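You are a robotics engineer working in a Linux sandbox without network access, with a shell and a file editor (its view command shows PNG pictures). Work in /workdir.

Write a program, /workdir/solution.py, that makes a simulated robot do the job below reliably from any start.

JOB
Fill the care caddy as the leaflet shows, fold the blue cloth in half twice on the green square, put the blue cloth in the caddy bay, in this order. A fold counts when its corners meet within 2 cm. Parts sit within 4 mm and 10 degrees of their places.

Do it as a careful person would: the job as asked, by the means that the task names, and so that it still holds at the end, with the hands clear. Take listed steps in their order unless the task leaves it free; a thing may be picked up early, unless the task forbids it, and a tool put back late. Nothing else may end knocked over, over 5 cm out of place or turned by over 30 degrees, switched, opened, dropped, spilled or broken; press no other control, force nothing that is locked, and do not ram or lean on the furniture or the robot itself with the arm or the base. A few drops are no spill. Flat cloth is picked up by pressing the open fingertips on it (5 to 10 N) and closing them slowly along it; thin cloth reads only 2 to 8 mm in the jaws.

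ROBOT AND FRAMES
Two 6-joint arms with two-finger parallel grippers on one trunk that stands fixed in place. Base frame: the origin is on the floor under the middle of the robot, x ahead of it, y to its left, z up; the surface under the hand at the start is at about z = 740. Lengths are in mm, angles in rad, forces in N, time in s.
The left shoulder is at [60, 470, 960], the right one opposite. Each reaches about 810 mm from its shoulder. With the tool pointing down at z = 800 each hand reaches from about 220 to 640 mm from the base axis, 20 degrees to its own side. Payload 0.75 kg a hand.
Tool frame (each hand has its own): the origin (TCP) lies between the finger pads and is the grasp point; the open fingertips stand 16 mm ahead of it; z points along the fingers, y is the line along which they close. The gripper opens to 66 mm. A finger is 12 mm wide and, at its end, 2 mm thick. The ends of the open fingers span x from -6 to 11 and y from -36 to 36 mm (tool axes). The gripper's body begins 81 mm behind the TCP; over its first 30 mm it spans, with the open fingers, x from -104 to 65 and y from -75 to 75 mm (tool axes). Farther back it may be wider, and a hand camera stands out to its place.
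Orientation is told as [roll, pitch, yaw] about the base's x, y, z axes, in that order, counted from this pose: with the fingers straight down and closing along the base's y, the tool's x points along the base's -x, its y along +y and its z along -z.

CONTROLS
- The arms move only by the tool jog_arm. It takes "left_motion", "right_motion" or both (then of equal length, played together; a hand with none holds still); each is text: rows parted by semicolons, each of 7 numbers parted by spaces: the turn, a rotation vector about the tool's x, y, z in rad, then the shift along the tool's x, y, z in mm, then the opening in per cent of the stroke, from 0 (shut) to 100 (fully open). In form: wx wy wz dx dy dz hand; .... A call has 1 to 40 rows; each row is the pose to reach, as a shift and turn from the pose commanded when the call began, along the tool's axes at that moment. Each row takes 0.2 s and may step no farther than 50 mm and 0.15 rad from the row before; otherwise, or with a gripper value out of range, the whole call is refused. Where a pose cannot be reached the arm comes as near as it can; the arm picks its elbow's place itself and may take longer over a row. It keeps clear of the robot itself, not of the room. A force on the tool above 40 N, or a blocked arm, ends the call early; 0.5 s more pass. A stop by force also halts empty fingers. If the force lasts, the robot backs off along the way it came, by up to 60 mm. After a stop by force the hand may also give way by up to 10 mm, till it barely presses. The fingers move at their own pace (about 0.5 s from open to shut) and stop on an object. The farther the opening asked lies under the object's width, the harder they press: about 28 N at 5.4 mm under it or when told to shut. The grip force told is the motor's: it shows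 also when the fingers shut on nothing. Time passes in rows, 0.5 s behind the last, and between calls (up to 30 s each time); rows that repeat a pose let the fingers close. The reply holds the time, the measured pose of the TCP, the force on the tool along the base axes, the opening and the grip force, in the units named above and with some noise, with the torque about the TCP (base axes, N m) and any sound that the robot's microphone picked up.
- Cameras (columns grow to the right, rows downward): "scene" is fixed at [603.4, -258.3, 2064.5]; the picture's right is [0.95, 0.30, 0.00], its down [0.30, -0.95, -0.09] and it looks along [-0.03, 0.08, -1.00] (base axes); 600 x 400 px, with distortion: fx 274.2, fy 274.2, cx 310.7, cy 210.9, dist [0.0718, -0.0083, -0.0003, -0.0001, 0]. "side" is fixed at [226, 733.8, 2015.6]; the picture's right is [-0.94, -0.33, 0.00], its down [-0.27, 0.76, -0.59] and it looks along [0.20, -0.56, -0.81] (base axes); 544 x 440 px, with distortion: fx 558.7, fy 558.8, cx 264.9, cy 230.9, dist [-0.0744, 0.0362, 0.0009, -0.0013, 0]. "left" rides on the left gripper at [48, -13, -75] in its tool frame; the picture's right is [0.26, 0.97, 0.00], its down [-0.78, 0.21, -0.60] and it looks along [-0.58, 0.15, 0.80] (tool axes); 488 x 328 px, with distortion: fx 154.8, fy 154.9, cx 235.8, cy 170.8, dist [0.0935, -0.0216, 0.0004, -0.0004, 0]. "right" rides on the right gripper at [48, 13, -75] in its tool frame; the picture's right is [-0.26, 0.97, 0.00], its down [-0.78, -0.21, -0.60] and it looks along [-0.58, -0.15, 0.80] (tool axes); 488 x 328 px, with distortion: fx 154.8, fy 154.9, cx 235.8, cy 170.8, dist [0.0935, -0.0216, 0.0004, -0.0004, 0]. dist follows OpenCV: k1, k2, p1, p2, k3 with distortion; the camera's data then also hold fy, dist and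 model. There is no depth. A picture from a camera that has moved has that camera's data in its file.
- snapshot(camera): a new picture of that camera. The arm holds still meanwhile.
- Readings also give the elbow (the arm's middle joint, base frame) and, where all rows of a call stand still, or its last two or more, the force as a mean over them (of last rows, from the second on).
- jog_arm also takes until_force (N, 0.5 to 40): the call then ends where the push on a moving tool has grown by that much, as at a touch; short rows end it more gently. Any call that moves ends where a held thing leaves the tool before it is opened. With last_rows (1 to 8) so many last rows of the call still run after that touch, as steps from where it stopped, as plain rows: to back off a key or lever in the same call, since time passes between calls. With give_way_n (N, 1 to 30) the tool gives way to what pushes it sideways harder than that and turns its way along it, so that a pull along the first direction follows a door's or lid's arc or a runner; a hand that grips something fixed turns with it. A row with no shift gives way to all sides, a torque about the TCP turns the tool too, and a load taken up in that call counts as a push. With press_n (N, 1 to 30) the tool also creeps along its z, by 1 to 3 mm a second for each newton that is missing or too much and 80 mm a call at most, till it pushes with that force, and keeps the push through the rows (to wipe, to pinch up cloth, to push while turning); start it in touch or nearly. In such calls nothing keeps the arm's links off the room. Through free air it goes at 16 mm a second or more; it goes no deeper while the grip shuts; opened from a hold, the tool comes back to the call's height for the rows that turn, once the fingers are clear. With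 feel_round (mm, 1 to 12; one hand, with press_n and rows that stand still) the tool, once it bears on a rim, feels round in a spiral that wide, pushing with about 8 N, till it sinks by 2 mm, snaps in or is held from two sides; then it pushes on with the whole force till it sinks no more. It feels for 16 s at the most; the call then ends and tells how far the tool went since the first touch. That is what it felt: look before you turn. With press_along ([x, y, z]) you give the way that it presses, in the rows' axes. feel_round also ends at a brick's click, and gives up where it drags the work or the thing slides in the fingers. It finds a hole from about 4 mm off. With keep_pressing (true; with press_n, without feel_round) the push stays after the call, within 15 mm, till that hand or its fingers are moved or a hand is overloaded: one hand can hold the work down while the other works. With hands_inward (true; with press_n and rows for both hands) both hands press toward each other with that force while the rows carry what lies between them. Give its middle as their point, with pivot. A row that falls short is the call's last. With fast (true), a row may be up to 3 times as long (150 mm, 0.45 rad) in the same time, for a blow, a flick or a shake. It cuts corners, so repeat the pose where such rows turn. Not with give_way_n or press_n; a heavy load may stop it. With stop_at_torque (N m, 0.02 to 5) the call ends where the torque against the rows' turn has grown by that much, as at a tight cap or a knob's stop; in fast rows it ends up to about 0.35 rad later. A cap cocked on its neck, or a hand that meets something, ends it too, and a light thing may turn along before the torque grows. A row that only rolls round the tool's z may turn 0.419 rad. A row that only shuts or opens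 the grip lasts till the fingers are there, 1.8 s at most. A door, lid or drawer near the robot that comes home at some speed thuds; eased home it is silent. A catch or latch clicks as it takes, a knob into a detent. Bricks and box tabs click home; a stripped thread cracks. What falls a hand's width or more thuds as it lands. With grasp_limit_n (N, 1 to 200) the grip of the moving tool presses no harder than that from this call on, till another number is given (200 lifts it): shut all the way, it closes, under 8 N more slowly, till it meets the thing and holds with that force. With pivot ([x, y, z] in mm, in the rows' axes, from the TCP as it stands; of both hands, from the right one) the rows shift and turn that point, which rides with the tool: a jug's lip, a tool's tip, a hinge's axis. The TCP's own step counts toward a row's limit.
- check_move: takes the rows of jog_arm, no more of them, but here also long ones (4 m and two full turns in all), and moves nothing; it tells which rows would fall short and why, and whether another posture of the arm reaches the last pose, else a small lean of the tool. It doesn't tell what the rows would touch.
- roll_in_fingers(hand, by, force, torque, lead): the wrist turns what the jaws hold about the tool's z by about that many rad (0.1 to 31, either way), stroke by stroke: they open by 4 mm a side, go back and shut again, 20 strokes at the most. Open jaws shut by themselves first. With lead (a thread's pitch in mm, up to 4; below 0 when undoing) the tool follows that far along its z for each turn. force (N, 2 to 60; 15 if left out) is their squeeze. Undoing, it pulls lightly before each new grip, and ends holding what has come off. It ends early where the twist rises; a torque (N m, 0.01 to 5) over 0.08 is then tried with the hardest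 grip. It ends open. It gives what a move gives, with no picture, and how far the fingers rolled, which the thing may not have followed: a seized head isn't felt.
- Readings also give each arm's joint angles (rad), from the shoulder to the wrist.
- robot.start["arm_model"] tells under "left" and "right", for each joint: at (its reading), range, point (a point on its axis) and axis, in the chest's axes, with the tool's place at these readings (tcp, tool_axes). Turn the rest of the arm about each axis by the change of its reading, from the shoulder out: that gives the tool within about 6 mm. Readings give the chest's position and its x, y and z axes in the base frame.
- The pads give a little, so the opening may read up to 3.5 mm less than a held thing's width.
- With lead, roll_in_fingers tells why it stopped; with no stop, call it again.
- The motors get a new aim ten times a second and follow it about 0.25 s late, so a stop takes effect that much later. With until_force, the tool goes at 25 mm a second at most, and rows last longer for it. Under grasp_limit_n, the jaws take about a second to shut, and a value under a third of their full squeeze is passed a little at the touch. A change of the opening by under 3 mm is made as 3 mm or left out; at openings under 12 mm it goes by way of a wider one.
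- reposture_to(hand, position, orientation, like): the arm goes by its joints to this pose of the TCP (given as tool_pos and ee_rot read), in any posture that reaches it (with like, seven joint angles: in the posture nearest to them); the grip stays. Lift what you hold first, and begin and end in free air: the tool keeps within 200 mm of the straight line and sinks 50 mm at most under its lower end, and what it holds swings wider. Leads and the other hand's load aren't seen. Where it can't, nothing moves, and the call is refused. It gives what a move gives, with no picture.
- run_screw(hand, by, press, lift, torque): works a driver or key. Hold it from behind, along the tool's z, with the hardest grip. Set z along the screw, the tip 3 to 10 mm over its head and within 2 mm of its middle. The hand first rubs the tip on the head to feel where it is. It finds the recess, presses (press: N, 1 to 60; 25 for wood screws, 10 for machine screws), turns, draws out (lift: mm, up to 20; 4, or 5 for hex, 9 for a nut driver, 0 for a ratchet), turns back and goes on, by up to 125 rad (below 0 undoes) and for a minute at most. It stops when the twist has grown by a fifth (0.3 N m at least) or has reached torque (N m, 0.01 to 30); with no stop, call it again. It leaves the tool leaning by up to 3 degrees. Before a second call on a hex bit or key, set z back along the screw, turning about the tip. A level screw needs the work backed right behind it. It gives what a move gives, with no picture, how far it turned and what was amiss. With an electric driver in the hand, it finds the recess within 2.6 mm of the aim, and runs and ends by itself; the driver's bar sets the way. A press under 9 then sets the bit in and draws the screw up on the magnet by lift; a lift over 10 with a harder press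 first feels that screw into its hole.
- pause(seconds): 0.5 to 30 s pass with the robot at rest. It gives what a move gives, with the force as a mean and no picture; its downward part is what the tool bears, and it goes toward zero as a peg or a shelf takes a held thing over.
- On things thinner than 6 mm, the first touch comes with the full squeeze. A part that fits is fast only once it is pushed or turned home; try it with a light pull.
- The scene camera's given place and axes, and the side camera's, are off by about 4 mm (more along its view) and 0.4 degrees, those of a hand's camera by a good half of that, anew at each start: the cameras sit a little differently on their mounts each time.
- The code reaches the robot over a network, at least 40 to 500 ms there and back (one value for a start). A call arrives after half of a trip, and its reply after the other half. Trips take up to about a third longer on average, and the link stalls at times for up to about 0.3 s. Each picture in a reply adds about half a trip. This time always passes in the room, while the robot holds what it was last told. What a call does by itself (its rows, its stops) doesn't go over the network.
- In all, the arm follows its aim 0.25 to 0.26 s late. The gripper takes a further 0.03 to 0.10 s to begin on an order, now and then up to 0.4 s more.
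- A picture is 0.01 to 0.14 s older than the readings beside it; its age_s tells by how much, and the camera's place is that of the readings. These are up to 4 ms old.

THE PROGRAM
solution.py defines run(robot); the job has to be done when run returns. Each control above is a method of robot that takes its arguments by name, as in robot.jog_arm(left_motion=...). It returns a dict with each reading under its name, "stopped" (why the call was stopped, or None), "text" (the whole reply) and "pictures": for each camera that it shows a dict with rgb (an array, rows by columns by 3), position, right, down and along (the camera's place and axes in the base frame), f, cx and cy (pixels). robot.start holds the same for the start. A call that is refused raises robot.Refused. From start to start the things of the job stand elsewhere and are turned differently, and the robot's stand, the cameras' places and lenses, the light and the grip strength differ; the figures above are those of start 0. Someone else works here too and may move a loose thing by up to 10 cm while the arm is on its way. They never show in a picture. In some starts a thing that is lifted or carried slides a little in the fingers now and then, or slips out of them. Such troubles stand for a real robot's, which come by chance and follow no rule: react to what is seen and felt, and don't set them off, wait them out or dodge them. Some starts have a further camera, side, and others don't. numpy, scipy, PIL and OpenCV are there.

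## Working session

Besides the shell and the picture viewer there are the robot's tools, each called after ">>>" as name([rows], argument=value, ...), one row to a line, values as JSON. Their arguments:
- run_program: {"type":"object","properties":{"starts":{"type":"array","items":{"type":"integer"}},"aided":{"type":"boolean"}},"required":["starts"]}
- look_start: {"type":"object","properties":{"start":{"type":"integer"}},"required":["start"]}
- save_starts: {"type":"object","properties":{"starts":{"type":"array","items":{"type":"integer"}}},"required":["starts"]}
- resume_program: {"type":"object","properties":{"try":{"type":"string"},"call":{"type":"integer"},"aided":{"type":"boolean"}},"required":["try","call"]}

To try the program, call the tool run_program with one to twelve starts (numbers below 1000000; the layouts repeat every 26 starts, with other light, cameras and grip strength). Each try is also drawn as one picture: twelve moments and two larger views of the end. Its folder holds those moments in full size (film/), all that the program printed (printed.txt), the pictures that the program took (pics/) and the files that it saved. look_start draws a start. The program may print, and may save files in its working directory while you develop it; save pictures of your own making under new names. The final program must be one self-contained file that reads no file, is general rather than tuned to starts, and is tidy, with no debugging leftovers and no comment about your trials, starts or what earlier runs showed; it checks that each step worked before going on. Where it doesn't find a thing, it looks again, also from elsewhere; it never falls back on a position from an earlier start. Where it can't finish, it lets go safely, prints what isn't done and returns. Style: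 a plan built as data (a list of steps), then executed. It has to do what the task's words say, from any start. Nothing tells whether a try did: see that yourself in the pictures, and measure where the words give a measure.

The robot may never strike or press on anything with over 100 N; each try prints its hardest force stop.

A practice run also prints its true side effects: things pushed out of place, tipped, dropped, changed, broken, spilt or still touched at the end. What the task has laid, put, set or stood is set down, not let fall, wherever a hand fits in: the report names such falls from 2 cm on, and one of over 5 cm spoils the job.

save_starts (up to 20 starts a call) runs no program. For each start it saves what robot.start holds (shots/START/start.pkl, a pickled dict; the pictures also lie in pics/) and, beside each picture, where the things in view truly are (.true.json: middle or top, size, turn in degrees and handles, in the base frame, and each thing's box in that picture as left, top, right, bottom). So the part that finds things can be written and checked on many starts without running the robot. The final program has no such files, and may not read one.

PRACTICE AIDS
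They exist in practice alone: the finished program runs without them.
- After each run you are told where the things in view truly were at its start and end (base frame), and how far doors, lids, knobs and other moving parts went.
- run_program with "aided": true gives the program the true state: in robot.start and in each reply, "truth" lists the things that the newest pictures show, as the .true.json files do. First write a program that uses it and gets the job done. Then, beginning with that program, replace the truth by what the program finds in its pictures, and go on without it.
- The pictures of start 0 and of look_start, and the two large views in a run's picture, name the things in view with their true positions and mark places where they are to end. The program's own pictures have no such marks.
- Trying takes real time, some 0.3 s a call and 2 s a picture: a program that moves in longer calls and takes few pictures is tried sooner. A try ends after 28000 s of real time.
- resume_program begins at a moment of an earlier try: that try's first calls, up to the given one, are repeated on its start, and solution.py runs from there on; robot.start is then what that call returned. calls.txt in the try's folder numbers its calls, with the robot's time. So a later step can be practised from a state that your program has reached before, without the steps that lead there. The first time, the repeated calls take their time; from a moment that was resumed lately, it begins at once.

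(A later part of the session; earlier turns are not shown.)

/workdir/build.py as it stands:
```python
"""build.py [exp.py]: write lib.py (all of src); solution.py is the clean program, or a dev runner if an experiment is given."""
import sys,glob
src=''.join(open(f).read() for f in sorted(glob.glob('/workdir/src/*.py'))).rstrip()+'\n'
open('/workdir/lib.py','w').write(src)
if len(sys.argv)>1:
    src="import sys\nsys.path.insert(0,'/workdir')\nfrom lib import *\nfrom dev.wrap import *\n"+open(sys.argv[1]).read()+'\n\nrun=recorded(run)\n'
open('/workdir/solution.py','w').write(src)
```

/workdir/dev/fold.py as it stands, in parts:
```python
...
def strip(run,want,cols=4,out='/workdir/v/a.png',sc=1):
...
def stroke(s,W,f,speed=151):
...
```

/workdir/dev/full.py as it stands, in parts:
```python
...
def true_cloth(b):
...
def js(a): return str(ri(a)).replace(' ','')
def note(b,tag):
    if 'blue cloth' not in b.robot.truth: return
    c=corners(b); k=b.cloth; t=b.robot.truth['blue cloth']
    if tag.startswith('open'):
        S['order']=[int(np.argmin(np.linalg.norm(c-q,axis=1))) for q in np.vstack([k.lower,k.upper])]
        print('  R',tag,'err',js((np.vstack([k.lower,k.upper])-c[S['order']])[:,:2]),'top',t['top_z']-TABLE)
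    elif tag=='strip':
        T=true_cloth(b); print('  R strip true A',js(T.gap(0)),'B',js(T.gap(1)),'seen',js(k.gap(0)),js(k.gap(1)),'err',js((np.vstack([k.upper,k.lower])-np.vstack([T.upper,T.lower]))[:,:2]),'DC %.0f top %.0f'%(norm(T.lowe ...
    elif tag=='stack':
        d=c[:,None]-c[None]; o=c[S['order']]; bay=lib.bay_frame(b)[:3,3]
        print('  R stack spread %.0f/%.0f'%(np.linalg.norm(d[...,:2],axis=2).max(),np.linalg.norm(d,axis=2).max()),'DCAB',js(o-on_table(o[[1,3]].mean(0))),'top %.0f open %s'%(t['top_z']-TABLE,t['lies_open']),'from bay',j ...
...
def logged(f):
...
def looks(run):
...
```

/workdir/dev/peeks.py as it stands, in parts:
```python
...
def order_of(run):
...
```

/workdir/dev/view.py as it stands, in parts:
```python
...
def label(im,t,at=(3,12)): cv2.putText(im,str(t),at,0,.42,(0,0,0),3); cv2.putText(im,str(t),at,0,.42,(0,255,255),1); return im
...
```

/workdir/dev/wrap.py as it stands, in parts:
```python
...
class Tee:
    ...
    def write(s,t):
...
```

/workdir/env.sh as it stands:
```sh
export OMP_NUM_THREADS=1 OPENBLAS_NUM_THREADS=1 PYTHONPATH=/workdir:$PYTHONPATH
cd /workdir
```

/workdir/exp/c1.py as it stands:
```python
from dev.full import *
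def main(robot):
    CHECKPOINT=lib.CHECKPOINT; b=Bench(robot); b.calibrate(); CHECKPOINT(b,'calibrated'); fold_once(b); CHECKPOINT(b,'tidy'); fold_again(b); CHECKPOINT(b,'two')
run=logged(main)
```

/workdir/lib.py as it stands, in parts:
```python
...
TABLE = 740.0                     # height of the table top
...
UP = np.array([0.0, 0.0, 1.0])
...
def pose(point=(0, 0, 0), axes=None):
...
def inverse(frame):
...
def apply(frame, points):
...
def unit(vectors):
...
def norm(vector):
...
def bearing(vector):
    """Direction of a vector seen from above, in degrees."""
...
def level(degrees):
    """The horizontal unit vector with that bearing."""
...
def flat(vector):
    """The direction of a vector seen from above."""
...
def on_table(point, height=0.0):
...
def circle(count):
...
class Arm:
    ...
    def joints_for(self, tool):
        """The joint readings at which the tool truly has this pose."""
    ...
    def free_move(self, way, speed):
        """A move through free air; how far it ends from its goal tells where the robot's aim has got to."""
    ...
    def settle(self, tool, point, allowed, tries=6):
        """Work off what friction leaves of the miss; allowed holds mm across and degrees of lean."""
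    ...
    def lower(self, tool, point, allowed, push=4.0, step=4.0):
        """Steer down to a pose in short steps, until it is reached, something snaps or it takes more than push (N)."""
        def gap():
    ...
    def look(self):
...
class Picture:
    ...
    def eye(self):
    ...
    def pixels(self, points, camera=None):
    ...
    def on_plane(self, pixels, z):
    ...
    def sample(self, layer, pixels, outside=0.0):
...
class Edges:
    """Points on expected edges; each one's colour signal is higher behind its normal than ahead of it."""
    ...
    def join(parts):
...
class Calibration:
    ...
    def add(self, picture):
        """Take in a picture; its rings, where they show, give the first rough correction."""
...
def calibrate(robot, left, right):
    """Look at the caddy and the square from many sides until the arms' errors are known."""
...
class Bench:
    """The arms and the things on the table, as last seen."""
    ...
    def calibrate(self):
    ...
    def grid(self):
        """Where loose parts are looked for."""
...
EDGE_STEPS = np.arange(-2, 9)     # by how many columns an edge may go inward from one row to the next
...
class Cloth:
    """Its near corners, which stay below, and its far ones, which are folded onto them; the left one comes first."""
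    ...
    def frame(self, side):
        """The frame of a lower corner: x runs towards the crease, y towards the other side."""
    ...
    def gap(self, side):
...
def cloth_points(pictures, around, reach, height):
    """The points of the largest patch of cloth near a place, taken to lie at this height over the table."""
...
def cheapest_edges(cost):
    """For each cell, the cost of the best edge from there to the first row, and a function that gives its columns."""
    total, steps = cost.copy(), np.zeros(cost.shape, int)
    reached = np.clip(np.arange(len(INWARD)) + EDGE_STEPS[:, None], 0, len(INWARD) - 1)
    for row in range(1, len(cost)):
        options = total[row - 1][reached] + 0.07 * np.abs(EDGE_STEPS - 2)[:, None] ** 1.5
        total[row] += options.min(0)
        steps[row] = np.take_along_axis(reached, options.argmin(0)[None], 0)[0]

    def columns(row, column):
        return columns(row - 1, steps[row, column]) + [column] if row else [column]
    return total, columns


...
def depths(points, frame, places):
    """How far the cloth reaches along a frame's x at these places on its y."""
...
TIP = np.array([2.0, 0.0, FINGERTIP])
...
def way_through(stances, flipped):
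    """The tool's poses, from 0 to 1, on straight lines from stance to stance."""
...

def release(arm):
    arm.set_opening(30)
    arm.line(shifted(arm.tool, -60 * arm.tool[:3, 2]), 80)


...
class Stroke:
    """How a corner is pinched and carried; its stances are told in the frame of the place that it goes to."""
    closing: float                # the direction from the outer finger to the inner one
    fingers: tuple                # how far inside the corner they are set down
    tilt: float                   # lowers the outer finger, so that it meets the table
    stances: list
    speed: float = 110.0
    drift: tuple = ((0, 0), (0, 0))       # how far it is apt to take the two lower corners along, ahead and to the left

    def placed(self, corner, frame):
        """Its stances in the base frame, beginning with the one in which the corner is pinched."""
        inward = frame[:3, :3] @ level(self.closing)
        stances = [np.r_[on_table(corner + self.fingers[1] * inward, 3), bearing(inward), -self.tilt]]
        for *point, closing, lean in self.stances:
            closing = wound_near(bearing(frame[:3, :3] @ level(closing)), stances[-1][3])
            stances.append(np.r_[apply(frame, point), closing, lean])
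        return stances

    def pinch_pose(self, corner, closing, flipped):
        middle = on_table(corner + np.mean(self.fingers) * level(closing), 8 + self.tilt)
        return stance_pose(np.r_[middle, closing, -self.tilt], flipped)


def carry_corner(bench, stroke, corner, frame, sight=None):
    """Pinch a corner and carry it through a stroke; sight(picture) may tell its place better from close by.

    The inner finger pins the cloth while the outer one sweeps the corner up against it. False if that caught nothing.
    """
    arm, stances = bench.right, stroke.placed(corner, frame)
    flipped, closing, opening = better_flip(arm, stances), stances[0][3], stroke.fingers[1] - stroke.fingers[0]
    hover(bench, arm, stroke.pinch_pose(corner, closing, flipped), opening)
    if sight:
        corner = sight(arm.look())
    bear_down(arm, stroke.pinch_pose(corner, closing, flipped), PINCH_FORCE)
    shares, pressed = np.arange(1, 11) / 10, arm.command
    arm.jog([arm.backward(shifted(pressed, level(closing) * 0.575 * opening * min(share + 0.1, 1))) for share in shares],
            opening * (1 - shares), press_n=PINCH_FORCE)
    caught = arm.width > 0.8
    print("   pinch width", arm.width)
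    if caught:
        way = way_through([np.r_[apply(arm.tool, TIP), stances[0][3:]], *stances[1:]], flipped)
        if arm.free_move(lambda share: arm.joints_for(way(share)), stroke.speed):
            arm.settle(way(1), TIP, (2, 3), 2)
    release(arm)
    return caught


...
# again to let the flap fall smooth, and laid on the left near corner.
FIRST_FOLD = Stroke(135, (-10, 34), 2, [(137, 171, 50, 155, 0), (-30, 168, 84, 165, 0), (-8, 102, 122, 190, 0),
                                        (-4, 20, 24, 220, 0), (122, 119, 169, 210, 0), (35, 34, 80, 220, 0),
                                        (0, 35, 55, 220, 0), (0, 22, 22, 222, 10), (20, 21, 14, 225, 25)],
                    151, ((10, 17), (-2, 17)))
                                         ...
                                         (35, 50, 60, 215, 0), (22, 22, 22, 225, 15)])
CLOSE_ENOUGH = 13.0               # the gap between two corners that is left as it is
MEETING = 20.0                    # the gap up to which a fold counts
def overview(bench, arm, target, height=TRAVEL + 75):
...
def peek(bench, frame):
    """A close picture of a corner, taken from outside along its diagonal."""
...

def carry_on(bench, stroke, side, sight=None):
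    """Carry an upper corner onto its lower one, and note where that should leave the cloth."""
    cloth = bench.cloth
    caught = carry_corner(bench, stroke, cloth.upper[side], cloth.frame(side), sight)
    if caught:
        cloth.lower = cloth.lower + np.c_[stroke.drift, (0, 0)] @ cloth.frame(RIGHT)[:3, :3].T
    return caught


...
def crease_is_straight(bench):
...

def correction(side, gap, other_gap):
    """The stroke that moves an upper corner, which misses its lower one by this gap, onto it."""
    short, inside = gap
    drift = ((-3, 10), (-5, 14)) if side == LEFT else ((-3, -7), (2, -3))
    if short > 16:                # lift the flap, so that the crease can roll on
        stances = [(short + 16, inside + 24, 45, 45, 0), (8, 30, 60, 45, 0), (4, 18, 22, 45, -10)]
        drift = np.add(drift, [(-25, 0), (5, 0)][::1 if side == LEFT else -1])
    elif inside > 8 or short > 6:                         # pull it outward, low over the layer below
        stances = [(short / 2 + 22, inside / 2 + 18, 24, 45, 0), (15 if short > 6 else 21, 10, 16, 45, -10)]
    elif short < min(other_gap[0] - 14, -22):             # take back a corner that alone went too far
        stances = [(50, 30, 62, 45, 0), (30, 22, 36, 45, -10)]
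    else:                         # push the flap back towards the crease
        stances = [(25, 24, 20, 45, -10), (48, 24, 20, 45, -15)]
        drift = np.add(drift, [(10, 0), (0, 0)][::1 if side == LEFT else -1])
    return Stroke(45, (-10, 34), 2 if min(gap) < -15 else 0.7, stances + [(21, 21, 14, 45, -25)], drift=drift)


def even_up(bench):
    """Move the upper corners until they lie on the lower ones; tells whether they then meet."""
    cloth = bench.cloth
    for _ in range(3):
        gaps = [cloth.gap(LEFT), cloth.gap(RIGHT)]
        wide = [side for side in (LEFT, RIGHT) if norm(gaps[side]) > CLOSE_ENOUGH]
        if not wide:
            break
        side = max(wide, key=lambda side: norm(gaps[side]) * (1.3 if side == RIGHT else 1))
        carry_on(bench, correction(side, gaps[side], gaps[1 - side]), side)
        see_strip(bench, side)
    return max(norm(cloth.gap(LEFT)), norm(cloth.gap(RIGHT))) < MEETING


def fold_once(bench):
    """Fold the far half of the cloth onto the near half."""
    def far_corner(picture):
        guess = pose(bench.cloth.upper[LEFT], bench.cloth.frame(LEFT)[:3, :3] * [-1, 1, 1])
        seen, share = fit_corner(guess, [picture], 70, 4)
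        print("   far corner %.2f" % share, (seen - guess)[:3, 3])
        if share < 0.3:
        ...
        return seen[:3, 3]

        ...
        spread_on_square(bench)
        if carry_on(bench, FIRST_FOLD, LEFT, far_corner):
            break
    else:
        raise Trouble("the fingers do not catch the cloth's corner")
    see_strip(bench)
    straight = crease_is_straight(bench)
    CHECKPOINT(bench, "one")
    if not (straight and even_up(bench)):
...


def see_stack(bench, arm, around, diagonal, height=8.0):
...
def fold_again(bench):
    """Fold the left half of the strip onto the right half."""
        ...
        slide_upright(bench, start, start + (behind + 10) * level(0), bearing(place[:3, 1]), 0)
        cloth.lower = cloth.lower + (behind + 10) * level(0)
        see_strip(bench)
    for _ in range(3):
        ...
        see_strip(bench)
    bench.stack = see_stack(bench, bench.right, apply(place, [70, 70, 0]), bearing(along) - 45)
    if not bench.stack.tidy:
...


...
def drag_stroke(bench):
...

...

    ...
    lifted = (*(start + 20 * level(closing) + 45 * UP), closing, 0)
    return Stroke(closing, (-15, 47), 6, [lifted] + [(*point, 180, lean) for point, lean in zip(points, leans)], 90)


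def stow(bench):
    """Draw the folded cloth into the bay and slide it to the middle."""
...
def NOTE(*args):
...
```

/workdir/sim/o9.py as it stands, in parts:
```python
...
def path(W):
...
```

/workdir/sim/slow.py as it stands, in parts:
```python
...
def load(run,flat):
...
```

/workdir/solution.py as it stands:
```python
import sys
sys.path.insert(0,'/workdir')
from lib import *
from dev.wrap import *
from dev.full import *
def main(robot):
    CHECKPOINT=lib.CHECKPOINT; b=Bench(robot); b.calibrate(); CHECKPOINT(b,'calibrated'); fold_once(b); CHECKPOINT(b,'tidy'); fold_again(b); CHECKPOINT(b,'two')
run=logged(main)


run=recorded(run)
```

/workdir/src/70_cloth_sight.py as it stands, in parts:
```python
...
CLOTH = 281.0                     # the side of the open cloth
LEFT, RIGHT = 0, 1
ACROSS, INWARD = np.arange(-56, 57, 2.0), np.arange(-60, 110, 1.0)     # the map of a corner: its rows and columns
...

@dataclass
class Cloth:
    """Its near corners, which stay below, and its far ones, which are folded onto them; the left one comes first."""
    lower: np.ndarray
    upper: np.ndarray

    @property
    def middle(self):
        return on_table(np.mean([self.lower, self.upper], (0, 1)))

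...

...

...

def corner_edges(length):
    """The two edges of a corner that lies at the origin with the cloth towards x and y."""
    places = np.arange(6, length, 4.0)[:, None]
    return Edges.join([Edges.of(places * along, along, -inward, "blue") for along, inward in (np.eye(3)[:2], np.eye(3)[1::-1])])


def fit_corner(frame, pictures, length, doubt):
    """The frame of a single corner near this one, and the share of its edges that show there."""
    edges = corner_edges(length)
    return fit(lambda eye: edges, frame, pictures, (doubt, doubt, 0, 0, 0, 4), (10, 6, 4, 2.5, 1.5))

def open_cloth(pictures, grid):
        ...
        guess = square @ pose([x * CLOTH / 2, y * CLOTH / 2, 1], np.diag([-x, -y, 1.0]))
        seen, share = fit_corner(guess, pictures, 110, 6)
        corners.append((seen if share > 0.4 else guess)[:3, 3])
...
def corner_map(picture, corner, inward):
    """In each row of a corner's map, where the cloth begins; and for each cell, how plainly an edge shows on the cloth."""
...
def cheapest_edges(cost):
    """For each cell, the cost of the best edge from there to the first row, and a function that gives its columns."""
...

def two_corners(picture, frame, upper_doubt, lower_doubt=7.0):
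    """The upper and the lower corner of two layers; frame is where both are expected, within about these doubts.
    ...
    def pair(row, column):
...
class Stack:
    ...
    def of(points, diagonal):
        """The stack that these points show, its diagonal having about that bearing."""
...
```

```bash
cd /workdir; . ./env.sh; python build.py exp/c1.py; cat > /tmp/d1.py <<'E'
from dev.peeks import *
import dev.full
data=[]
for r in sorted(glob.glob('/workdir/runs/09[56]_*/shots.pkl')):
    run=os.path.dirname(r); order=order_of(run); S=pickle.load(open(r,'rb'))[0]; A,D,B,C=order; prev=None; cur={}
    def cl(c): return c[[D,C]].copy(),c[[A,B]].copy()
    i=[t[0][:3] for t in S].index('one'); seq=[dict(name=run[-11:].split('/')[-1]+' one',kind='one',over=S[i][1],peeks={0:S[i+1][1],1:S[i+2][1]},truth=cl(S[i+2][3]),before=cl(S[i-1][3]))]
    if '096' in run:
        for k in range(i+3,len(S)):
            if S[k][0].startswith('fix') and S[k-1][0].startswith('peek'):
                side='AB'.index(S[k][0][3]); seq.append(dict(name=run[-11:].split('/')[-1]+' '+S[k][0][:9],kind=S[k][0][5:9].strip(),side=side,over=S[k][1],peeks={side:S[k-1][1]},truth=cl(S[k][3]),before=seq[-1]['truth']))
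    data.append(seq)
from lib import *
for seq in data:
    for d in seq:
        T=Cloth(*d['truth']); f=T.frame(1); mid=apply(f,[70,140,0]); P=cloth_points([d['over']],mid,220,8); L=apply(inverse(f),P)
        dep=depths(P,f,[255,25]); d['points']=P
        band=L[np.abs(L[:,0]-np.interp(L[:,1],[25,255],dep[::-1])+20)<6]; lo,hi=band[:,1].min(),band[:,1].max(); w=norm(T.lower[0]-T.lower[1])
        g=np.array([T.gap(0),T.gap(1)])
        print(d['name'].ljust(24),'DC %.0f'%w,'ends %.0f %.0f centre %.1f'%(lo,hi-w,(lo+hi-w)/2),'len',(2*dep-g[:,0]).round(),'gap',g.round().tolist())
pickle.dump(data,open('/tmp/strips.pkl','wb'))
E
python /tmp/d1.py
```

```text
095_start1 one           DC 281 ends -11 -9 centre -10.0 len [268. 273.] gap [[-2.0, 3.0], [-22.0, 5.0]]
095_start18 one          DC 283 ends -1 -9 centre -5.0 len [171. 274.] gap [[-4.0, 46.0], [-1.0, 22.0]]
095_start24 one          DC 281 ends -5 -8 centre -6.2 len [273. 276.] gap [[-22.0, 37.0], [-35.0, 47.0]]
095_start27 one          DC 280 ends -0 -10 centre -5.2 len [265. 274.] gap [[-18.0, 15.0], [-33.0, 15.0]]
095_start31 one          DC 282 ends -6 -10 centre -8.1 len [273. 275.] gap [[11.0, 46.0], [36.0, 20.0]]
095_start33 one          DC 280 ends 0 -9 centre -4.5 len [268. 279.] gap [[16.0, 7.0], [-22.0, 46.0]]
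095_start34 one          DC 282 ends -1 -9 centre -4.8 len [242. 284.] gap [[4.0, 39.0], [23.0, 27.0]]
095_start44 one          DC 281 ends -5 -10 centre -7.4 len [277. 274.] gap [[1.0, 16.0], [-32.0, 44.0]]
095_start5 one           DC 281 ends -7 -8 centre -7.6 len [261. 287.] gap [[16.0, 53.0], [29.0, 19.0]]
095_start50 one          DC 282 ends -6 -11 centre -8.2 len [252. 266.] gap [[-7.0, 39.0], [-2.0, 21.0]]
095_start7 one           DC 279 ends -7 -8 centre -7.2 len [268. 282.] gap [[14.0, 20.0], [-19.0, 32.0]]
095_start8 one           DC 280 ends 2 -7 centre -2.7 len [271. 274.] gap [[14.0, 7.0], [1.0, 3.0]]
096_start1 one           DC 280 ends -10 -8 centre -8.6 len [280. 285.] gap [[2.0, 13.0], [-7.0, 12.0]]
096_start1 fixB pull     DC 274 ends -18 -10 centre -14.0 len [278. 268.] gap [[2.0, 11.0], [8.0, -6.0]]
096_start18 one          DC 282 ends -3 -6 centre -4.3 len [167. 270.] gap [[10.0, 11.0], [-30.0, 1.0]]
096_start18 fixB big     DC 279 ends -12 -8 centre -10.0 len [181. 261.] gap [[-4.0, 20.0], [-14.0, -10.0]]
096_start18 fixB push    DC 278 ends -13 -12 centre -12.6 len [183. 262.] gap [[-5.0, 21.0], [-16.0, -7.0]]
096_start18 fixB push    DC 277 ends -16 -15 centre -15.5 len [191. 261.] gap [[-14.0, 27.0], [-10.0, -24.0]]
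096_start24 one          DC 282 ends -6 -8 centre -6.8 len [278. 272.] gap [[-25.0, 8.0], [-35.0, -2.0]]
096_start24 fixB push    DC 282 ends -9 -7 centre -7.7 len [284. 235.] gap [[-33.0, 16.0], [3.0, -4.0]]
096_start24 fixA pull    DC 277 ends -4 -4 centre -4.1 len [271. 273.] gap [[-7.0, 1.0], [-32.0, 13.0]]
096_start24 fixB pull    DC 280 ends -12 -6 centre -9.1 len [281. 270.] gap [[-29.0, 29.0], [-5.0, -6.0]]
096_start27 one          DC 281 ends -8 -9 centre -8.4 len [259. 272.] gap [[-4.0, 5.0], [-23.0, 1.0]]
096_start27 fixB big     DC 276 ends -15 -9 centre -12.0 len [266. 276.] gap [[-16.0, 23.0], [-1.0, -10.0]]
096_start27 fixA pull    DC 269 ends -13 -2 centre -7.5 len [270. 269.] gap [[1.0, 11.0], [-12.0, 1.0]]
096_start31 one          DC 281 ends -3 -9 centre -6.3 len [263. 270.] gap [[-17.0, 8.0], [-30.0, 4.0]]
096_start31 fixB push    DC 277 ends -12 -7 centre -9.9 len [265. 268.] gap [[-18.0, 10.0], [-19.0, 7.0]]
096_start31 fixB push    DC 274 ends -16 -9 centre -12.7 len [264. 253.] gap [[-21.0, 11.0], [-3.0, -8.0]]
096_start31 fixA pull    DC 273 ends -16 -7 centre -11.6 len [266. 262.] gap [[-13.0, 8.0], [-15.0, -3.0]]
096_start33 one          DC 282 ends -0 -8 centre -4.0 len [268. 277.] gap [[-3.0, 5.0], [-21.0, 5.0]]
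096_start33 fixB push    DC 274 ends -19 -7 centre -12.8 len [274. 265.] gap [[-6.0, 9.0], [-9.0, 0.0]]
096_start34 one          DC 281 ends 1 -7 centre -2.8 len [275. 276.] gap [[0.0, 5.0], [-22.0, 10.0]]
096_start34 fixB pull    DC 276 ends -15 -9 centre -11.8 len [270. 278.] gap [[-16.0, 21.0], [-4.0, -10.0]]
096_start34 fixA pull    DC 271 ends -6 -3 centre -4.3 len [275. 274.] gap [[4.0, 10.0], [-11.0, -1.0]]
096_start44 one          DC 281 ends -6 -9 centre -7.6 len [268. 271.] gap [[15.0, 11.0], [3.0, 8.0]]
096_start44 fixA pull    DC 274 ends -6 0 centre -3.0 len [254. 272.] gap [[15.0, -1.0], [2.0, 6.0]]
096_start44 fixA pull    DC 274 ends -3 3 centre 0.0 len [253. 271.] gap [[10.0, -2.0], [4.0, 5.0]]
096_start5 one           DC 280 ends -10 -6 centre -8.3 len [275. 281.] gap [[9.0, 10.0], [-17.0, 16.0]]
096_start5 fixB pull     DC 269 ends -19 -5 centre -11.9 len [273. 271.] gap [[7.0, 8.0], [5.0, -3.0]]
096_start50 one          DC 280 ends -8 -10 centre -8.8 len [273. 267.] gap [[6.0, 17.0], [-2.0, -1.0]]
096_start50 fixA pull    DC 272 ends -4 2 centre -0.8 len [258. 266.] gap [[9.0, 6.0], [-1.0, -2.0]]
096_start7 one           DC 281 ends 4 -9 centre -2.2 len [263. 274.] gap [[-13.0, 15.0], [-29.0, 10.0]]
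096_start7 fixB pull     DC 276 ends -15 -9 centre -11.8 len [271. 277.] gap [[-19.0, 19.0], [-2.0, -10.0]]
096_start7 fixA pull     DC 272 ends -2 -4 centre -3.1 len [266. 275.] gap [[-12.0, 13.0], [-7.0, -6.0]]
096_start7 fixA pull     DC 270 ends 3 -2 centre 0.6 len [264. 272.] gap [[-9.0, 9.0], [-11.0, -3.0]]
096_start8 one           DC 282 ends -5 -9 centre -7.0 len [248. 288.] gap [[5.0, 59.0], [29.0, 22.0]]
096_start8 fixA pull     DC 278 ends -3 -7 centre -4.7 len [260. 279.] gap [[27.0, 18.0], [27.0, 23.0]]
096_start8 fixB lift     DC 269 ends -12 -12 centre -12.3 len [264. 271.] gap [[22.0, 24.0], [24.0, 14.0]]
096_start8 fixB lift     DC 264 ends -17 -42 centre -29.1 len [-20. 252.] gap [[20.0, 25.0], [15.0, -5.0]]
```

```bash
cd /workdir; . ./env.sh; python - <<'E'
import re
def sub(path,old,new):
    s=open(path).read(); assert s.count(old)==1,(path,old,s.count(old)); open(path,'w').write(s.replace(old,new))
P='src/70_cloth_sight.py'
sub(P,'''    lower: np.ndarray
    upper: np.ndarray

''','''    lower: np.ndarray
    upper: np.ndarray
    skew: float = -5.0            # by how much the crease's middle lies to the left of the lower corners' middle

''')
sub(P,'''def corner_edges(length):
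    """The two edges of a corner that lies at the origin with the cloth towards x and y."""
    places = np.arange(6, length, 4.0)[:, None]
    return Edges.join([Edges.of(places * along, along, -inward, "blue") for along, inward in (np.eye(3)[:2], np.eye(3)[1::-1])])


def fit_corner(frame, pictures, length, doubt):
    """The frame of a single corner near this one, and the share of its edges that show there."""
    edges = corner_edges(length)
''','''def fit_corner(frame, pictures, lengths, doubt):
    """The frame of a corner near this one, with the cloth towards x and y, and the share of its edges that show there."""
    edges = Edges.join([Edges.of(np.arange(6, length, 4.0)[:, None] * along, along, -inward, "blue")
                        for length, (along, inward) in zip(lengths, (np.eye(3)[:2], np.eye(3)[1::-1]))])
''')
sub(P,'fit_corner(guess, pictures, 110, 6)','fit_corner(guess, pictures, (110, 110), 6)')
s=open(P).read(); a=s.index('def two_corners'); b=s.index('@dataclass\nclass Stack')
s=s[:a]+'''def unlikely(misses):
    """The cost of misses, told in their usual size; now and then one is much greater."""
    return 2.5 * np.log1p(np.square(misses) / 4)


def corner_choices(picture, frame, doubt):
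    """Places for the lower of two corners near a frame, a few for the upper one, and the cost of each pair.

    The upper layer's edges follow the outline or a dark line; the lower layer has to account for the rest of the outline.
    """
    corner, inward = frame[:3, 3] + 2 * UP, unit(frame[:3, 0] + frame[:3, 1])
    axes = np.array([np.cross(UP, inward), inward])
    outline, line = corner_map(picture, corner, inward)
    depth = INWARD - outline[:, None]
    cost = np.where(depth < -1, 3.0, np.where(depth < 2.7, -0.25, -line)) * np.exp(-0.5 * (ACROSS / 45) ** 2)[:, None]
    (first, first_columns), (last, last_columns) = cheapest_edges(cost), cheapest_edges(cost[::-1])
    tips = first + last[::-1] - cost + 0.5 * (ACROSS[:, None] ** 2 + INWARD ** 2) / doubt ** 2

    places = np.reshape(np.meshgrid(*[np.arange(-24, 25, 1.5)] * 2), (2, -1)).T
    slants, run = np.arange(-15, 16, 3.0), ACROSS - places[:, 0, None, None]
    miss = (places[:, 1, None, None] + np.abs(run) * np.tan(np.radians(45 + slants))[:, None] - outline) / (1.2 + 0.036 * np.abs(run))
    misfit = np.array([run < 0, run >= 0]) * miss ** 2 / (1 + miss ** 2) * np.exp(-0.5 * (ACROSS / 21) ** 2)
    protrusion, shortfall = 2.25 * np.sum(misfit * (miss < 0), -1) + 0.5 * (slants / 7) ** 2, 0.5 * misfit * (miss > 0)

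    uppers, costs = [], []
    for row, column in sorted(np.argwhere(tips == ndimage.minimum_filter(tips, (7, 13))), key=lambda cell: tips[tuple(cell)])[:6]:
        edge = INWARD[first_columns(row, column) + last_columns(len(ACROSS) - 1 - row, column)[-2::-1]]
        uppers.append((ACROSS[row], INWARD[column] - 1.5))
        costs.append(tips[row, column] + np.min(protrusion + shortfall @ np.clip((edge - outline - 2) / 2, 0, 1), -1).sum(0))
    return corner + (places + (0, 1)) @ axes, corner + np.array(uppers) @ axes, np.array(costs)


def crease_of(points, frame):
    """How far the strip reaches along its right corner's x at seven places from left to right, and the y of its middle there."""
    local = apply(inverse(frame), points)
    places = np.linspace(CLOTH - 25, 25, 7)
    depths = np.array([local[np.abs(local[:, 1] - place) < 3, 0].max(initial=0) for place in places])
    band = local[np.abs(local[:, 0] - np.interp(-local[:, 1], -places, depths) + 20) < 6, 1]
    return depths, (band.min() + band.max()) / 2 if len(band) else CLOTH / 2


def folded_strip(cloth, choices, depths, middle, doubt):
    """The cloth, folded once, that best agrees with the choices for its corners, with its crease and with what was expected."""
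    back, sides = inverse(cloth.frame(RIGHT)), []
    for expected, (lowers, uppers, costs), depth in zip(apply(back, cloth.lower), choices, depths[[0, -1]]):
        x, y = apply(back, lowers)[:, :2].T
        costs = costs + unlikely((2 * depth - x - apply(back, uppers)[:, :1] - 272) / 6)
        sides.append((x - expected[0], y - expected[1], costs.min(0) + unlikely((x - expected[0]) / doubt), costs.argmin(0)))
    (left_x, left_y, left_cost), (right_x, right_y, right_cost) = np.array(sides[LEFT][:3])[..., None], sides[RIGHT][:3]
    skew = middle - (norm(cloth.lower[LEFT] - cloth.lower[RIGHT]) + left_y + right_y) / 2 + 0.4 * (left_x - right_x)
    total = (left_cost + right_cost + unlikely((skew - cloth.skew) / 3) + unlikely((left_y - right_y) / (0.5 * doubt)) +
             unlikely((left_y + right_y) / (2.5 * doubt)))
    best = np.unravel_index(total.argmin(), total.shape)
    return Cloth(np.array([choices[side][0][best[side]] for side in (LEFT, RIGHT)]),
                 np.array([choices[side][1][sides[side][3][best[side]]] for side in (LEFT, RIGHT)]), (skew[best] + cloth.skew) / 2)


'''+s[b:]
open(P,'w').write(s)
E
python build.py exp/c1.py; cat > /tmp/d2.py <<'E'
from dev.full import *
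data=pickle.load(open('/tmp/strips.pkl','rb')); rng=np.random.default_rng(0)
E={}
for seq in data:
    est=None
    for d in seq:
        T=Cloth(*d['truth']); 
        if max(norm(T.gap(0)),norm(T.gap(1)))>50: break
        if d['kind']=='one':
            k=Cloth(T.lower+rng.normal(0,4,(2,3))*[1,0,0]+rng.normal(0,4)*level(90),T.upper); doubt=5; handled=None
        else:
            handled=d['side']; drift=((-3,10),(-5,16)) if handled==0 else((-3,-7),(2,-1))
            k=Cloth(est.lower+np.c_[drift,(0,0)]@est.frame(1)[:3,:3].T,est.upper,est.skew+(3.5 if handled==0 else -4.5)); doubt=7
        ch=[]
        for side in(0,1):
            if side in d['peeks']: ch.append(corner_choices(d['peeks'][side],k.frame(side),12 if side==handled else 30))
            else:
                g=np.c_[np.reshape(np.meshgrid(*[np.arange(-24,25,1.5)]*2),(2,-1)).T,np.zeros(1089)]; ch.append((k.lower[side]+g,T.upper[side:side+1],np.zeros((1,1089))))
        est=folded_strip(k,ch,*crease_of(d['points'],k.frame(1)),doubt)
        for side in d['peeks']: E.setdefault(d['kind']=='one',[]).append(est.gap(side)-T.gap(side))
        print(d['name'].ljust(24),'true',js([T.gap(0),T.gap(1)]),'seen',js([est.gap(0),est.gap(1)]),'lower err',js((est.lower-T.lower)[:,:2]),'upper',js((est.upper-T.upper)[:,:2]))
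for k,e in E.items(): e=np.array(e); print(k,len(e),e.mean(0),np.percentile(np.linalg.norm(e,axis=1),[50,90]))
E
python /tmp/d2.py
```

```text
095_start1 one           true [[-2,3],[-22,5]] seen [[-1,4],[-20,7]] lower err [[-1,0],[-2,-2]] upper [[1,-1],[0,0]]
095_start18 one          true [[-4,46],[-1,22]] seen [[-6,46],[2,19]] lower err [[1,3],[0,3]] upper [[-2,4],[2,0]]
095_start27 one          true [[-18,15],[-33,15]] seen [[-18,15],[-34,16]] lower err [[-1,0],[1,-2]] upper [[0,0],[1,-2]]
095_start31 one          true [[11,46],[36,20]] seen [[13,42],[37,20]] lower err [[1,1],[1,2]] upper [[3,5],[2,2]]
095_start34 one          true [[4,39],[23,27]] seen [[7,40],[24,24]] lower err [[0,1],[0,2]] upper [[3,0],[1,-1]]
095_start50 one          true [[-7,39],[-2,21]] seen [[-8,37],[-2,21]] lower err [[-3,2],[-6,-2]] upper [[-4,5],[-6,-2]]
095_start7 one           true [[14,20],[-19,32]] seen [[16,18],[-18,35]] lower err [[-1,0],[-1,-3]] upper [[1,2],[0,0]]
095_start8 one           true [[14,7],[1,3]] seen [[16,10],[2,2]] lower err [[0,1],[-2,0]] upper [[1,-1],[-1,-1]]
096_start1 one           true [[2,13],[-7,12]] seen [[2,14],[-6,15]] lower err [[0,0],[1,-2]] upper [[0,-1],[2,1]]
096_start1 fixB pull     true [[2,11],[8,-6]] seen [[-2,10],[9,0]] lower err [[4,-1],[1,-2]] upper [[0,0],[2,3]]
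096_start18 one          true [[10,11],[-30,1]] seen [[10,10],[-27,1]] lower err [[0,2],[-3,3]] upper [[0,2],[-1,4]]
096_start18 fixB big     true [[-4,20],[-14,-10]] seen [[8,14],[-11,-1]] lower err [[-13,-5],[-6,-5]] upper [[0,0],[-1,3]]
096_start18 fixB push    true [[-5,21],[-16,-7]] seen [[29,12],[0,5]] lower err [[-34,-12],[-14,-7]] upper [[0,0],[1,6]]
096_start18 fixB push    true [[-14,27],[-10,-24]] seen [[29,11],[-1,-5]] lower err [[-44,-22],[-10,-10]] upper [[0,0],[-1,9]]
096_start24 one          true [[-25,8],[-35,-2]] seen [[-26,10],[-33,1]] lower err [[1,1],[-4,-4]] upper [[1,0],[-2,-1]]
096_start24 fixB push    true [[-33,16],[3,-4]] seen [[-36,17],[2,0]] lower err [[4,1],[-1,-1]] upper [[0,0],[-2,3]]
096_start24 fixA pull    true [[-7,1],[-32,13]] seen [[1,1],[-31,15]] lower err [[-6,0],[-1,-1]] upper [[3,-1],[0,0]]
096_start24 fixB pull    true [[-29,29],[-5,-6]] seen [[-29,25],[-2,-11]] lower err [[-1,-4],[0,2]] upper [[0,0],[3,-3]]
096_start27 one          true [[-4,5],[-23,1]] seen [[-4,5],[-20,2]] lower err [[-1,-2],[-3,-1]] upper [[-1,-2],[0,0]]
096_start27 fixB big     true [[-16,23],[-1,-10]] seen [[-13,18],[1,-7]] lower err [[-4,-4],[1,-4]] upper [[0,0],[4,-1]]
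096_start27 fixA pull    true [[1,11],[-12,1]] seen [[4,11],[-14,3]] lower err [[0,0],[2,-3]] upper [[3,0],[0,0]]
096_start31 one          true [[-17,8],[-30,4]] seen [[-19,13],[-30,5]] lower err [[0,0],[2,2]] upper [[-2,-5],[1,3]]
096_start31 fixB push    true [[-18,10],[-19,7]] seen [[-15,14],[-4,2]] lower err [[-2,4],[-11,6]] upper [[0,0],[4,1]]
096_start31 fixB push    true [[-21,11],[-3,-8]] seen [[-16,13],[4,-7]] lower err [[-5,2],[-8,9]] upper [[0,0],[-1,11]]
096_start31 fixA pull    true [[-13,8],[-15,-3]] seen [[2,3],[-7,-9]] lower err [[-12,-6],[-8,6]] upper [[4,-1],[0,0]]
096_start33 one          true [[-3,5],[-21,5]] seen [[1,6],[-23,6]] lower err [[0,-2],[1,-1]] upper [[3,-2],[-1,1]]
096_start33 fixB push    true [[-6,9],[-9,0]] seen [[-10,10],[-1,5]] lower err [[4,1],[-8,-1]] upper [[0,0],[1,3]]
096_start34 one          true [[0,5],[-22,10]] seen [[2,6],[-23,13]] lower err [[1,2],[0,0]] upper [[2,1],[0,3]]
096_start34 fixB pull    true [[-16,21],[-4,-10]] seen [[-13,16],[-2,1]] lower err [[-4,-5],[-1,-9]] upper [[0,0],[1,2]]
096_start34 fixA pull    true [[4,10],[-11,-1]] seen [[3,10],[-14,3]] lower err [[0,1],[3,-3]] upper [[0,0],[0,0]]
096_start44 one          true [[15,11],[3,8]] seen [[16,13],[3,8]] lower err [[-2,0],[1,0]] upper [[-2,-2],[1,-1]]
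096_start44 fixA pull    true [[15,-1],[2,6]] seen [[16,-2],[5,7]] lower err [[-3,0],[-2,-1]] upper [[-1,1],[0,0]]
096_start44 fixA pull    true [[10,-2],[4,5]] seen [[9,1],[12,-1]] lower err [[-3,0],[-9,4]] upper [[-4,-2],[0,0]]
096_start5 one           true [[9,10],[-17,16]] seen [[10,9],[-18,19]] lower err [[-2,1],[1,1]] upper [[-1,1],[-1,4]]
096_start5 fixB pull     true [[7,8],[5,-3]] seen [[8,12],[4,1]] lower err [[-1,4],[5,0]] upper [[0,0],[4,4]]
096_start50 one          true [[6,17],[-2,-1]] seen [[8,10],[2,1]] lower err [[-3,-2],[-8,-4]] upper [[-1,5],[-4,-2]]
096_start50 fixA pull    true [[9,6],[-1,-2]] seen [[10,6],[6,0]] lower err [[-3,3],[-7,-2]] upper [[-3,3],[0,0]]
096_start7 one           true [[-13,15],[-29,10]] seen [[-13,19],[-28,10]] lower err [[0,1],[-2,0]] upper [[-1,-2],[-1,0]]
096_start7 fixB pull     true [[-19,19],[-2,-10]] seen [[-17,10],[-1,1]] lower err [[-4,-8],[-2,-12]] upper [[0,0],[0,-1]]
096_start7 fixA pull     true [[-12,13],[-7,-6]] seen [[3,4],[-15,7]] lower err [[-14,-9],[6,-13]] upper [[3,-3],[0,0]]
096_start7 fixA pull     true [[-9,9],[-11,-3]] seen [[3,2],[-16,3]] lower err [[-11,-6],[4,-6]] upper [[2,-2],[0,0]]
True 38 [0.72130515 0.41208725] [2.62647596 3.92068102]
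False 22 [5.40192304 2.56134486] [ 7.9582654  16.95407728]
```

```bash
cd /workdir; . ./env.sh; cat > /tmp/d3.py <<'E'
from dev.full import *
data=pickle.load(open('/tmp/strips.pkl','rb')); ims=[]
for seq in data:
    for d in seq:
        if d['kind']=='one' or '_start8' in d['name']: continue
        T=Cloth(*d['truth']); side=d['side']; p=d['peeks'][side]; f=T.frame(side); inw=unit(f[:3,0]+f[:3,1]); ac=np.cross(UP,inw); o=f[:3,3]+2*UP
        G=o+np.arange(60,-35,-.5)[:,None,None]*inw+np.arange(50,-50,-.5)[None,:,None]*ac
        im=enh(np.ascontiguousarray(bgr(p.sample(p.raw,p.pixels(G))))) if False else enh(np.ascontiguousarray(p.sample(p.raw,p.pixels(G))[...,::-1]))
        for q,c in((T.lower[side],(0,0,255)),(T.upper[side],(0,255,255))):
            w=p.on_plane(p.pixels(q),TABLE+2)[0]-o; cv2.circle(im,(int((50-w@ac)*2),int((60-w@inw)*2)),2,c,1)
        ims.append(label(im,d['name'][9:]+' z%.0f'%(T.upper[side][2]-TABLE)))
grid(ims,6)
E
python /tmp/d3.py
```

```text
(no output)
```

View /workdir/v/a.png

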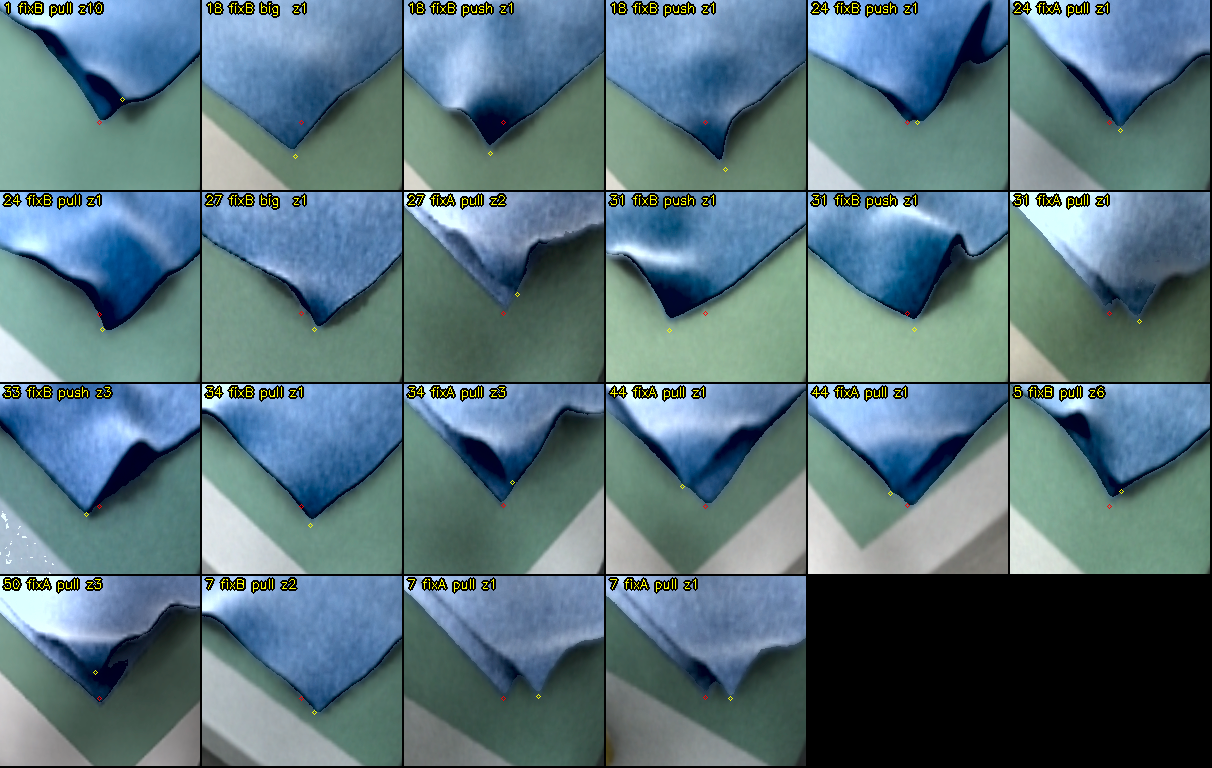

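```bash
cd /workdir; . ./env.sh; cat > /tmp/sub.py <<'E'
def sub(path,old,new):
    s=open(path).read(); assert s.count(old)==1,(path,old,s.count(old)); open(path,'w').write(s.replace(old,new))
def between(path,a,b,new):
    s=open(path).read(); i=s.index(a); j=s.index(b,i+1) if b else len(s); open(path,'w').write(s[:i]+new+s[j:])
E
cp /tmp/sub.py dev/sub.py; python - <<'E'
from dev.sub import *
P='src/70_cloth_sight.py'
sub(P,"options = total[row - 1][reached] + 0.07 * np.abs(EDGE_STEPS - 2)[:, None] ** 1.5","options = total[row - 1][reached] + (0.07 * np.abs(EDGE_STEPS - 2) ** 1.5 + 0.6 * (EDGE_STEPS < 0))[:, None]")
sub(P,"def folded_strip(cloth, choices, depths, middle, doubt):","def folded_strip(cloth, choices, depths, middle):")
between(P,"    back, sides = inverse(cloth.frame(RIGHT)), []","    best = np.unravel_index",'''    back, sides = inverse(cloth.frame(RIGHT)), []
    for expected, doubt, (lowers, uppers, costs), depth in zip(apply(back, cloth.lower), cloth.doubts, choices, depths[[0, -1]]):
        x, y = (apply(back, lowers) - expected)[:, :2].T
        costs = costs + unlikely((2 * depth - x - expected[0] - apply(back, uppers)[:, :1] - 272) / 7)
        sides.append((x, y, costs.min(0) + 1.5 * unlikely(np.hypot(x, y) / doubt), costs.argmin(0)))
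    (left_x, left_y, left_cost), (right_x, right_y, right_cost) = np.array(sides[LEFT][:3])[..., None], sides[RIGHT][:3]
    skew = middle - (norm(cloth.lower[LEFT] - cloth.lower[RIGHT]) + left_y + right_y) / 2 + 0.4 * (left_x - right_x)
    total = left_cost + right_cost + unlikely((skew - cloth.skew) / 4) + unlikely((left_y - right_y) / 4)
''')
sub(P,'''lower corners' middle

''','''lower corners' middle
    doubts: tuple = (3.0, 3.0)    # by how much the lower corners may be off
    outline: np.ndarray = None    # the frame of the corner that both right corners form together

''')
P='src/75_cloth_moves.py'
between(P,"    speed: float = 110.0","    def placed",'''    looks: dict = field(default_factory=dict)     # the stances at which that place is sighted anew, and how much of it shows
    speed: float = 110.0

''')
sub(P,"def carry_corner(bench, stroke, corner, frame, sight=None):","def carry_corner(bench, stroke, corner, frame, track=None, sight=None):")
between(P,'''    """Pinch a corner and carry it''',"    arm, stances = bench.right",'''    """Pinch a corner and carry it through a stroke. False if the pinch caught nothing.

    The inner finger pins the cloth while the outer one sweeps the corner up against it. sight(picture) tells the
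    corner's place from close by, and track(picture, lengths) the frame of the place it goes to, which slides a little.
    """
''')
between(P,"    if caught:\n        way =","    release(arm)",'''    leg, stops = [np.r_[apply(arm.tool, TIP), stances[0][3:]]], [0, *stroke.looks, len(stroke.stances)]
    for first, last in zip(stops, stops[1:]) if caught else ():
        if first:
            stances = stroke.placed(corner, track(arm.look(), stroke.looks[first]))
        leg = [leg[-1], *stances[min(first + 1, last):last + 1]]
        way = way_through(leg, flipped)
        if first < last and not arm.free_move(lambda share: arm.joints_for(way(share)), stroke.speed):
            break
        if last == len(stroke.stances):
            arm.settle(way(1), TIP, (2, 3), 2)
''')
P='src/80_folding.py'
between(P,"FIRST_FOLD = ","CLOSE_ENOUGH",'''FIRST_FOLD = Stroke(135, (-10, 34), 2, [(137, 171, 50, 155, 0), (-22, 168, 84, 165, 0), (0, 102, 120, 190, 0),
                                        (6, 20, 24, 220, 0), (122, 119, 169, 210, 0), (35, 34, 80, 220, 0),
                                        (0, 35, 55, 220, 0), (0, 22, 22, 222, 10), (20, 21, 14, 225, 25)],
                    {5: (50, 170), 6: (50, 50), 9: (26, 26)}, 151)
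SECOND_FOLD = Stroke(135, (-16, 44), 4, [(210, 60, 90, 145, 0), (130, 110, 100, 165, 0), (50, 100, 80, 195, 0),
                                         (35, 50, 60, 215, 0), (22, 22, 22, 225, 15)], {3: (45, 45), 4: (45, 45), 5: (26, 26)})
''')
between(P,"def carry_on","def correction",'''def carry_on(bench, stroke, side, drift, sight=None):
    """Carry an upper corner onto its lower one; drift is how far that is apt to take the lower layer to the left."""
    cloth, start = bench.cloth, bench.cloth.frame(side)

    def track(picture, lengths):
        nonlocal drift
        cloth.lower, drift = cloth.lower + drift * flat(cloth.lower[LEFT] - cloth.lower[RIGHT]), 0
        frame = cloth.frame(side)
        seen, share = fit_corner(frame, [picture], lengths, 10)
        if share > 0.3:
            sideways = frame[:3, 1] * ((seen - frame)[:3, 3] @ frame[:3, 1])
            cloth.lower[1 - side] = apply(seen, [0, CLOTH, 0]) if lengths[1] > 100 else cloth.lower[1 - side] + 0.7 * sideways
            cloth.lower[side] = seen[:3, 3]
        cloth.doubts = np.roll([3.0 if share > 0.3 else 8.0, 7.0], side)
        NOTE(bench, "track %.2f" % share, side, frame)
        return cloth.frame(side)
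    return carry_corner(bench, stroke, cloth.upper[side], start, track, sight)


def see_strip(bench, handled=None):
    """Find the four corners of the cloth that is folded once; tells whether its crease is straight."""
    cloth, choices = bench.cloth, {}
    middle = apply(cloth.frame(RIGHT), [CLOTH / 4, CLOTH / 2, 0])
    depths, centre = crease_of(cloth_points(overview(bench, bench.right, middle), middle, 220, 8), cloth.frame(RIGHT))
    for side in (LEFT, RIGHT):
        picture = peek(bench, cloth.frame(side))
        choices[side] = corner_choices(picture, cloth.frame(side), 12 if side == handled else 30)
    bench.cloth = folded_strip(cloth, (choices[LEFT], choices[RIGHT]), depths, centre)
    bench.cloth.outline, _ = fit_corner(bench.cloth.frame(RIGHT), [picture], (45, 45), 10)
    NOTE(bench, "strip", depths)
    return depths.min() > 105 and depths.max() < 170


''')
sub(P,'''    drift = ((-3, 10), (-5, 14)) if side == LEFT else ((-3, -7), (2, -3))
''','')
sub(P,'''        drift = np.add(drift, [(-25, 0), (5, 0)][::1 if side == LEFT else -1])
''','')
sub(P,'''        drift = np.add(drift, [(10, 0), (0, 0)][::1 if side == LEFT else -1])
''','')
sub(P,"def correction(side, gap, other_gap):","def correction(gap, other_gap):")
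sub(P,"min(other_gap[0] - 14, -22):             # take","min(other_gap[0] - 22, -28):             # take")
between(P,"    return Stroke(45, (-10, 34)","def fold_once",'''    looks = {1: (26, 26), len(stances) + 1: (26, 26)}
    return Stroke(45, (-10, 34), 2 if min(gap) < -15 else 0.7, stances + [(21, 21, 14, 45, -25)], looks)


def even_up(bench):
    """Move the upper corners until they lie on the lower ones; tells whether they then meet."""
    for _ in range(3):
        gaps = [bench.cloth.gap(LEFT), bench.cloth.gap(RIGHT)]
        wide = [side for side in (LEFT, RIGHT) if norm(gaps[side]) > CLOSE_ENOUGH]
        if not wide:
            break
        side = max(wide, key=lambda side: norm(gaps[side]) * (1.3 if side == RIGHT else 1))
        print("  R fix", "AB"[side], correction(gaps[side], gaps[1 - side]).stances[0])
        carry_on(bench, correction(gaps[side], gaps[1 - side]), side, 0)
        bench.cloth.skew += 3.5 if side == LEFT else -4.5
        see_strip(bench, side)
    return max(norm(bench.cloth.gap(LEFT)), norm(bench.cloth.gap(RIGHT))) < MEETING


''')
sub(P,"[picture], 70, 4)","[picture], (70, 70), 4)")
sub(P,"carry_on(bench, FIRST_FOLD, LEFT, far_corner)","carry_on(bench, FIRST_FOLD, LEFT, 15, far_corner)")
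sub(P,'''    see_strip(bench)
    straight = crease_is_straight(bench)
''','''    straight = see_strip(bench)
''')
between(P,"    for _ in range(3):\n        ends =","    bench.stack = see_stack(bench, bench.right, apply(place",'''
    def track(picture, lengths):
        seen, share = fit_corner(cloth.outline, [picture], lengths, 8)
        if share > 0.3:
            place[:2, 3] += (seen - cloth.outline)[:2, 3]
            cloth.outline = seen
        NOTE(bench, "place %.2f" % share, place)
        return place

    for _ in range(3):
        cloth = bench.cloth
        ends = (cloth.lower + cloth.upper) / 2
        along = flat(ends[LEFT] - ends[RIGHT])
        place = pose(on_table(ends[RIGHT]), np.c_[along, np.cross(along, UP), UP])
        if carry_corner(bench, SECOND_FOLD, ends[LEFT], place, track):
            break
        see_strip(bench)
''')
sub(P,'''        cloth.lower = cloth.lower + (behind + 10) * level(0)
''','''        cloth.lower, cloth.doubts = cloth.lower + (behind + 10) * level(0), (8.0, 8.0)
''')
sub(P,"zip(points, leans)], 90)","zip(points, leans)], speed=90)")
P='dev/full.py'
sub(P,"def note(b,tag):","def note(b,tag,*more):")
sub(P,"""'DC %.0f top %.0f'%(norm(T.lower[0]-T.lower[1]),t['top_z']-TABLE))
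""","""'DC %.0f top %.0f'%(norm(T.lower[0]-T.lower[1]),t['top_z']-TABLE),js(more[0]),'yaw %.0f'%bearing(T.frame(1)[:3,0]))
    elif tag.startswith('track'):
        T=true_cloth(b); print('  r',tag,'prior',js((more[1][:3,3]-T.lower[more[0]])[:2]),'err',js((k.lower-T.lower)[:,:2]))
    elif tag.startswith('place'):
        T=true_cloth(b); print('  r',tag,'err',js(apply(inverse(more[0]),(T.lower[1]+T.upper[1])/2)[:2]*-1),'in hand AD',js(([T.upper[0],T.lower[0]]-apply(b.right.tool,TIP))@more[0][:3,:3]))
""")
E
cat > exp/c1.py <<'E'
from dev.full import *
def main(robot):
    CHECKPOINT=lib.CHECKPOINT; b=Bench(robot); b.calibrate(); CHECKPOINT(b,'calibrated'); fold_once(b); CHECKPOINT(b,'tidy')
    if max(norm(b.cloth.gap(0)),norm(b.cloth.gap(1)))>35: return
    fold_again(b); CHECKPOINT(b,'two'); stow(b)
run=logged(main)
E
python build.py exp/c1.py; python -m pyflakes lib.py 2>/dev/null; python -c "import lib"
```

```text
(no output)
```

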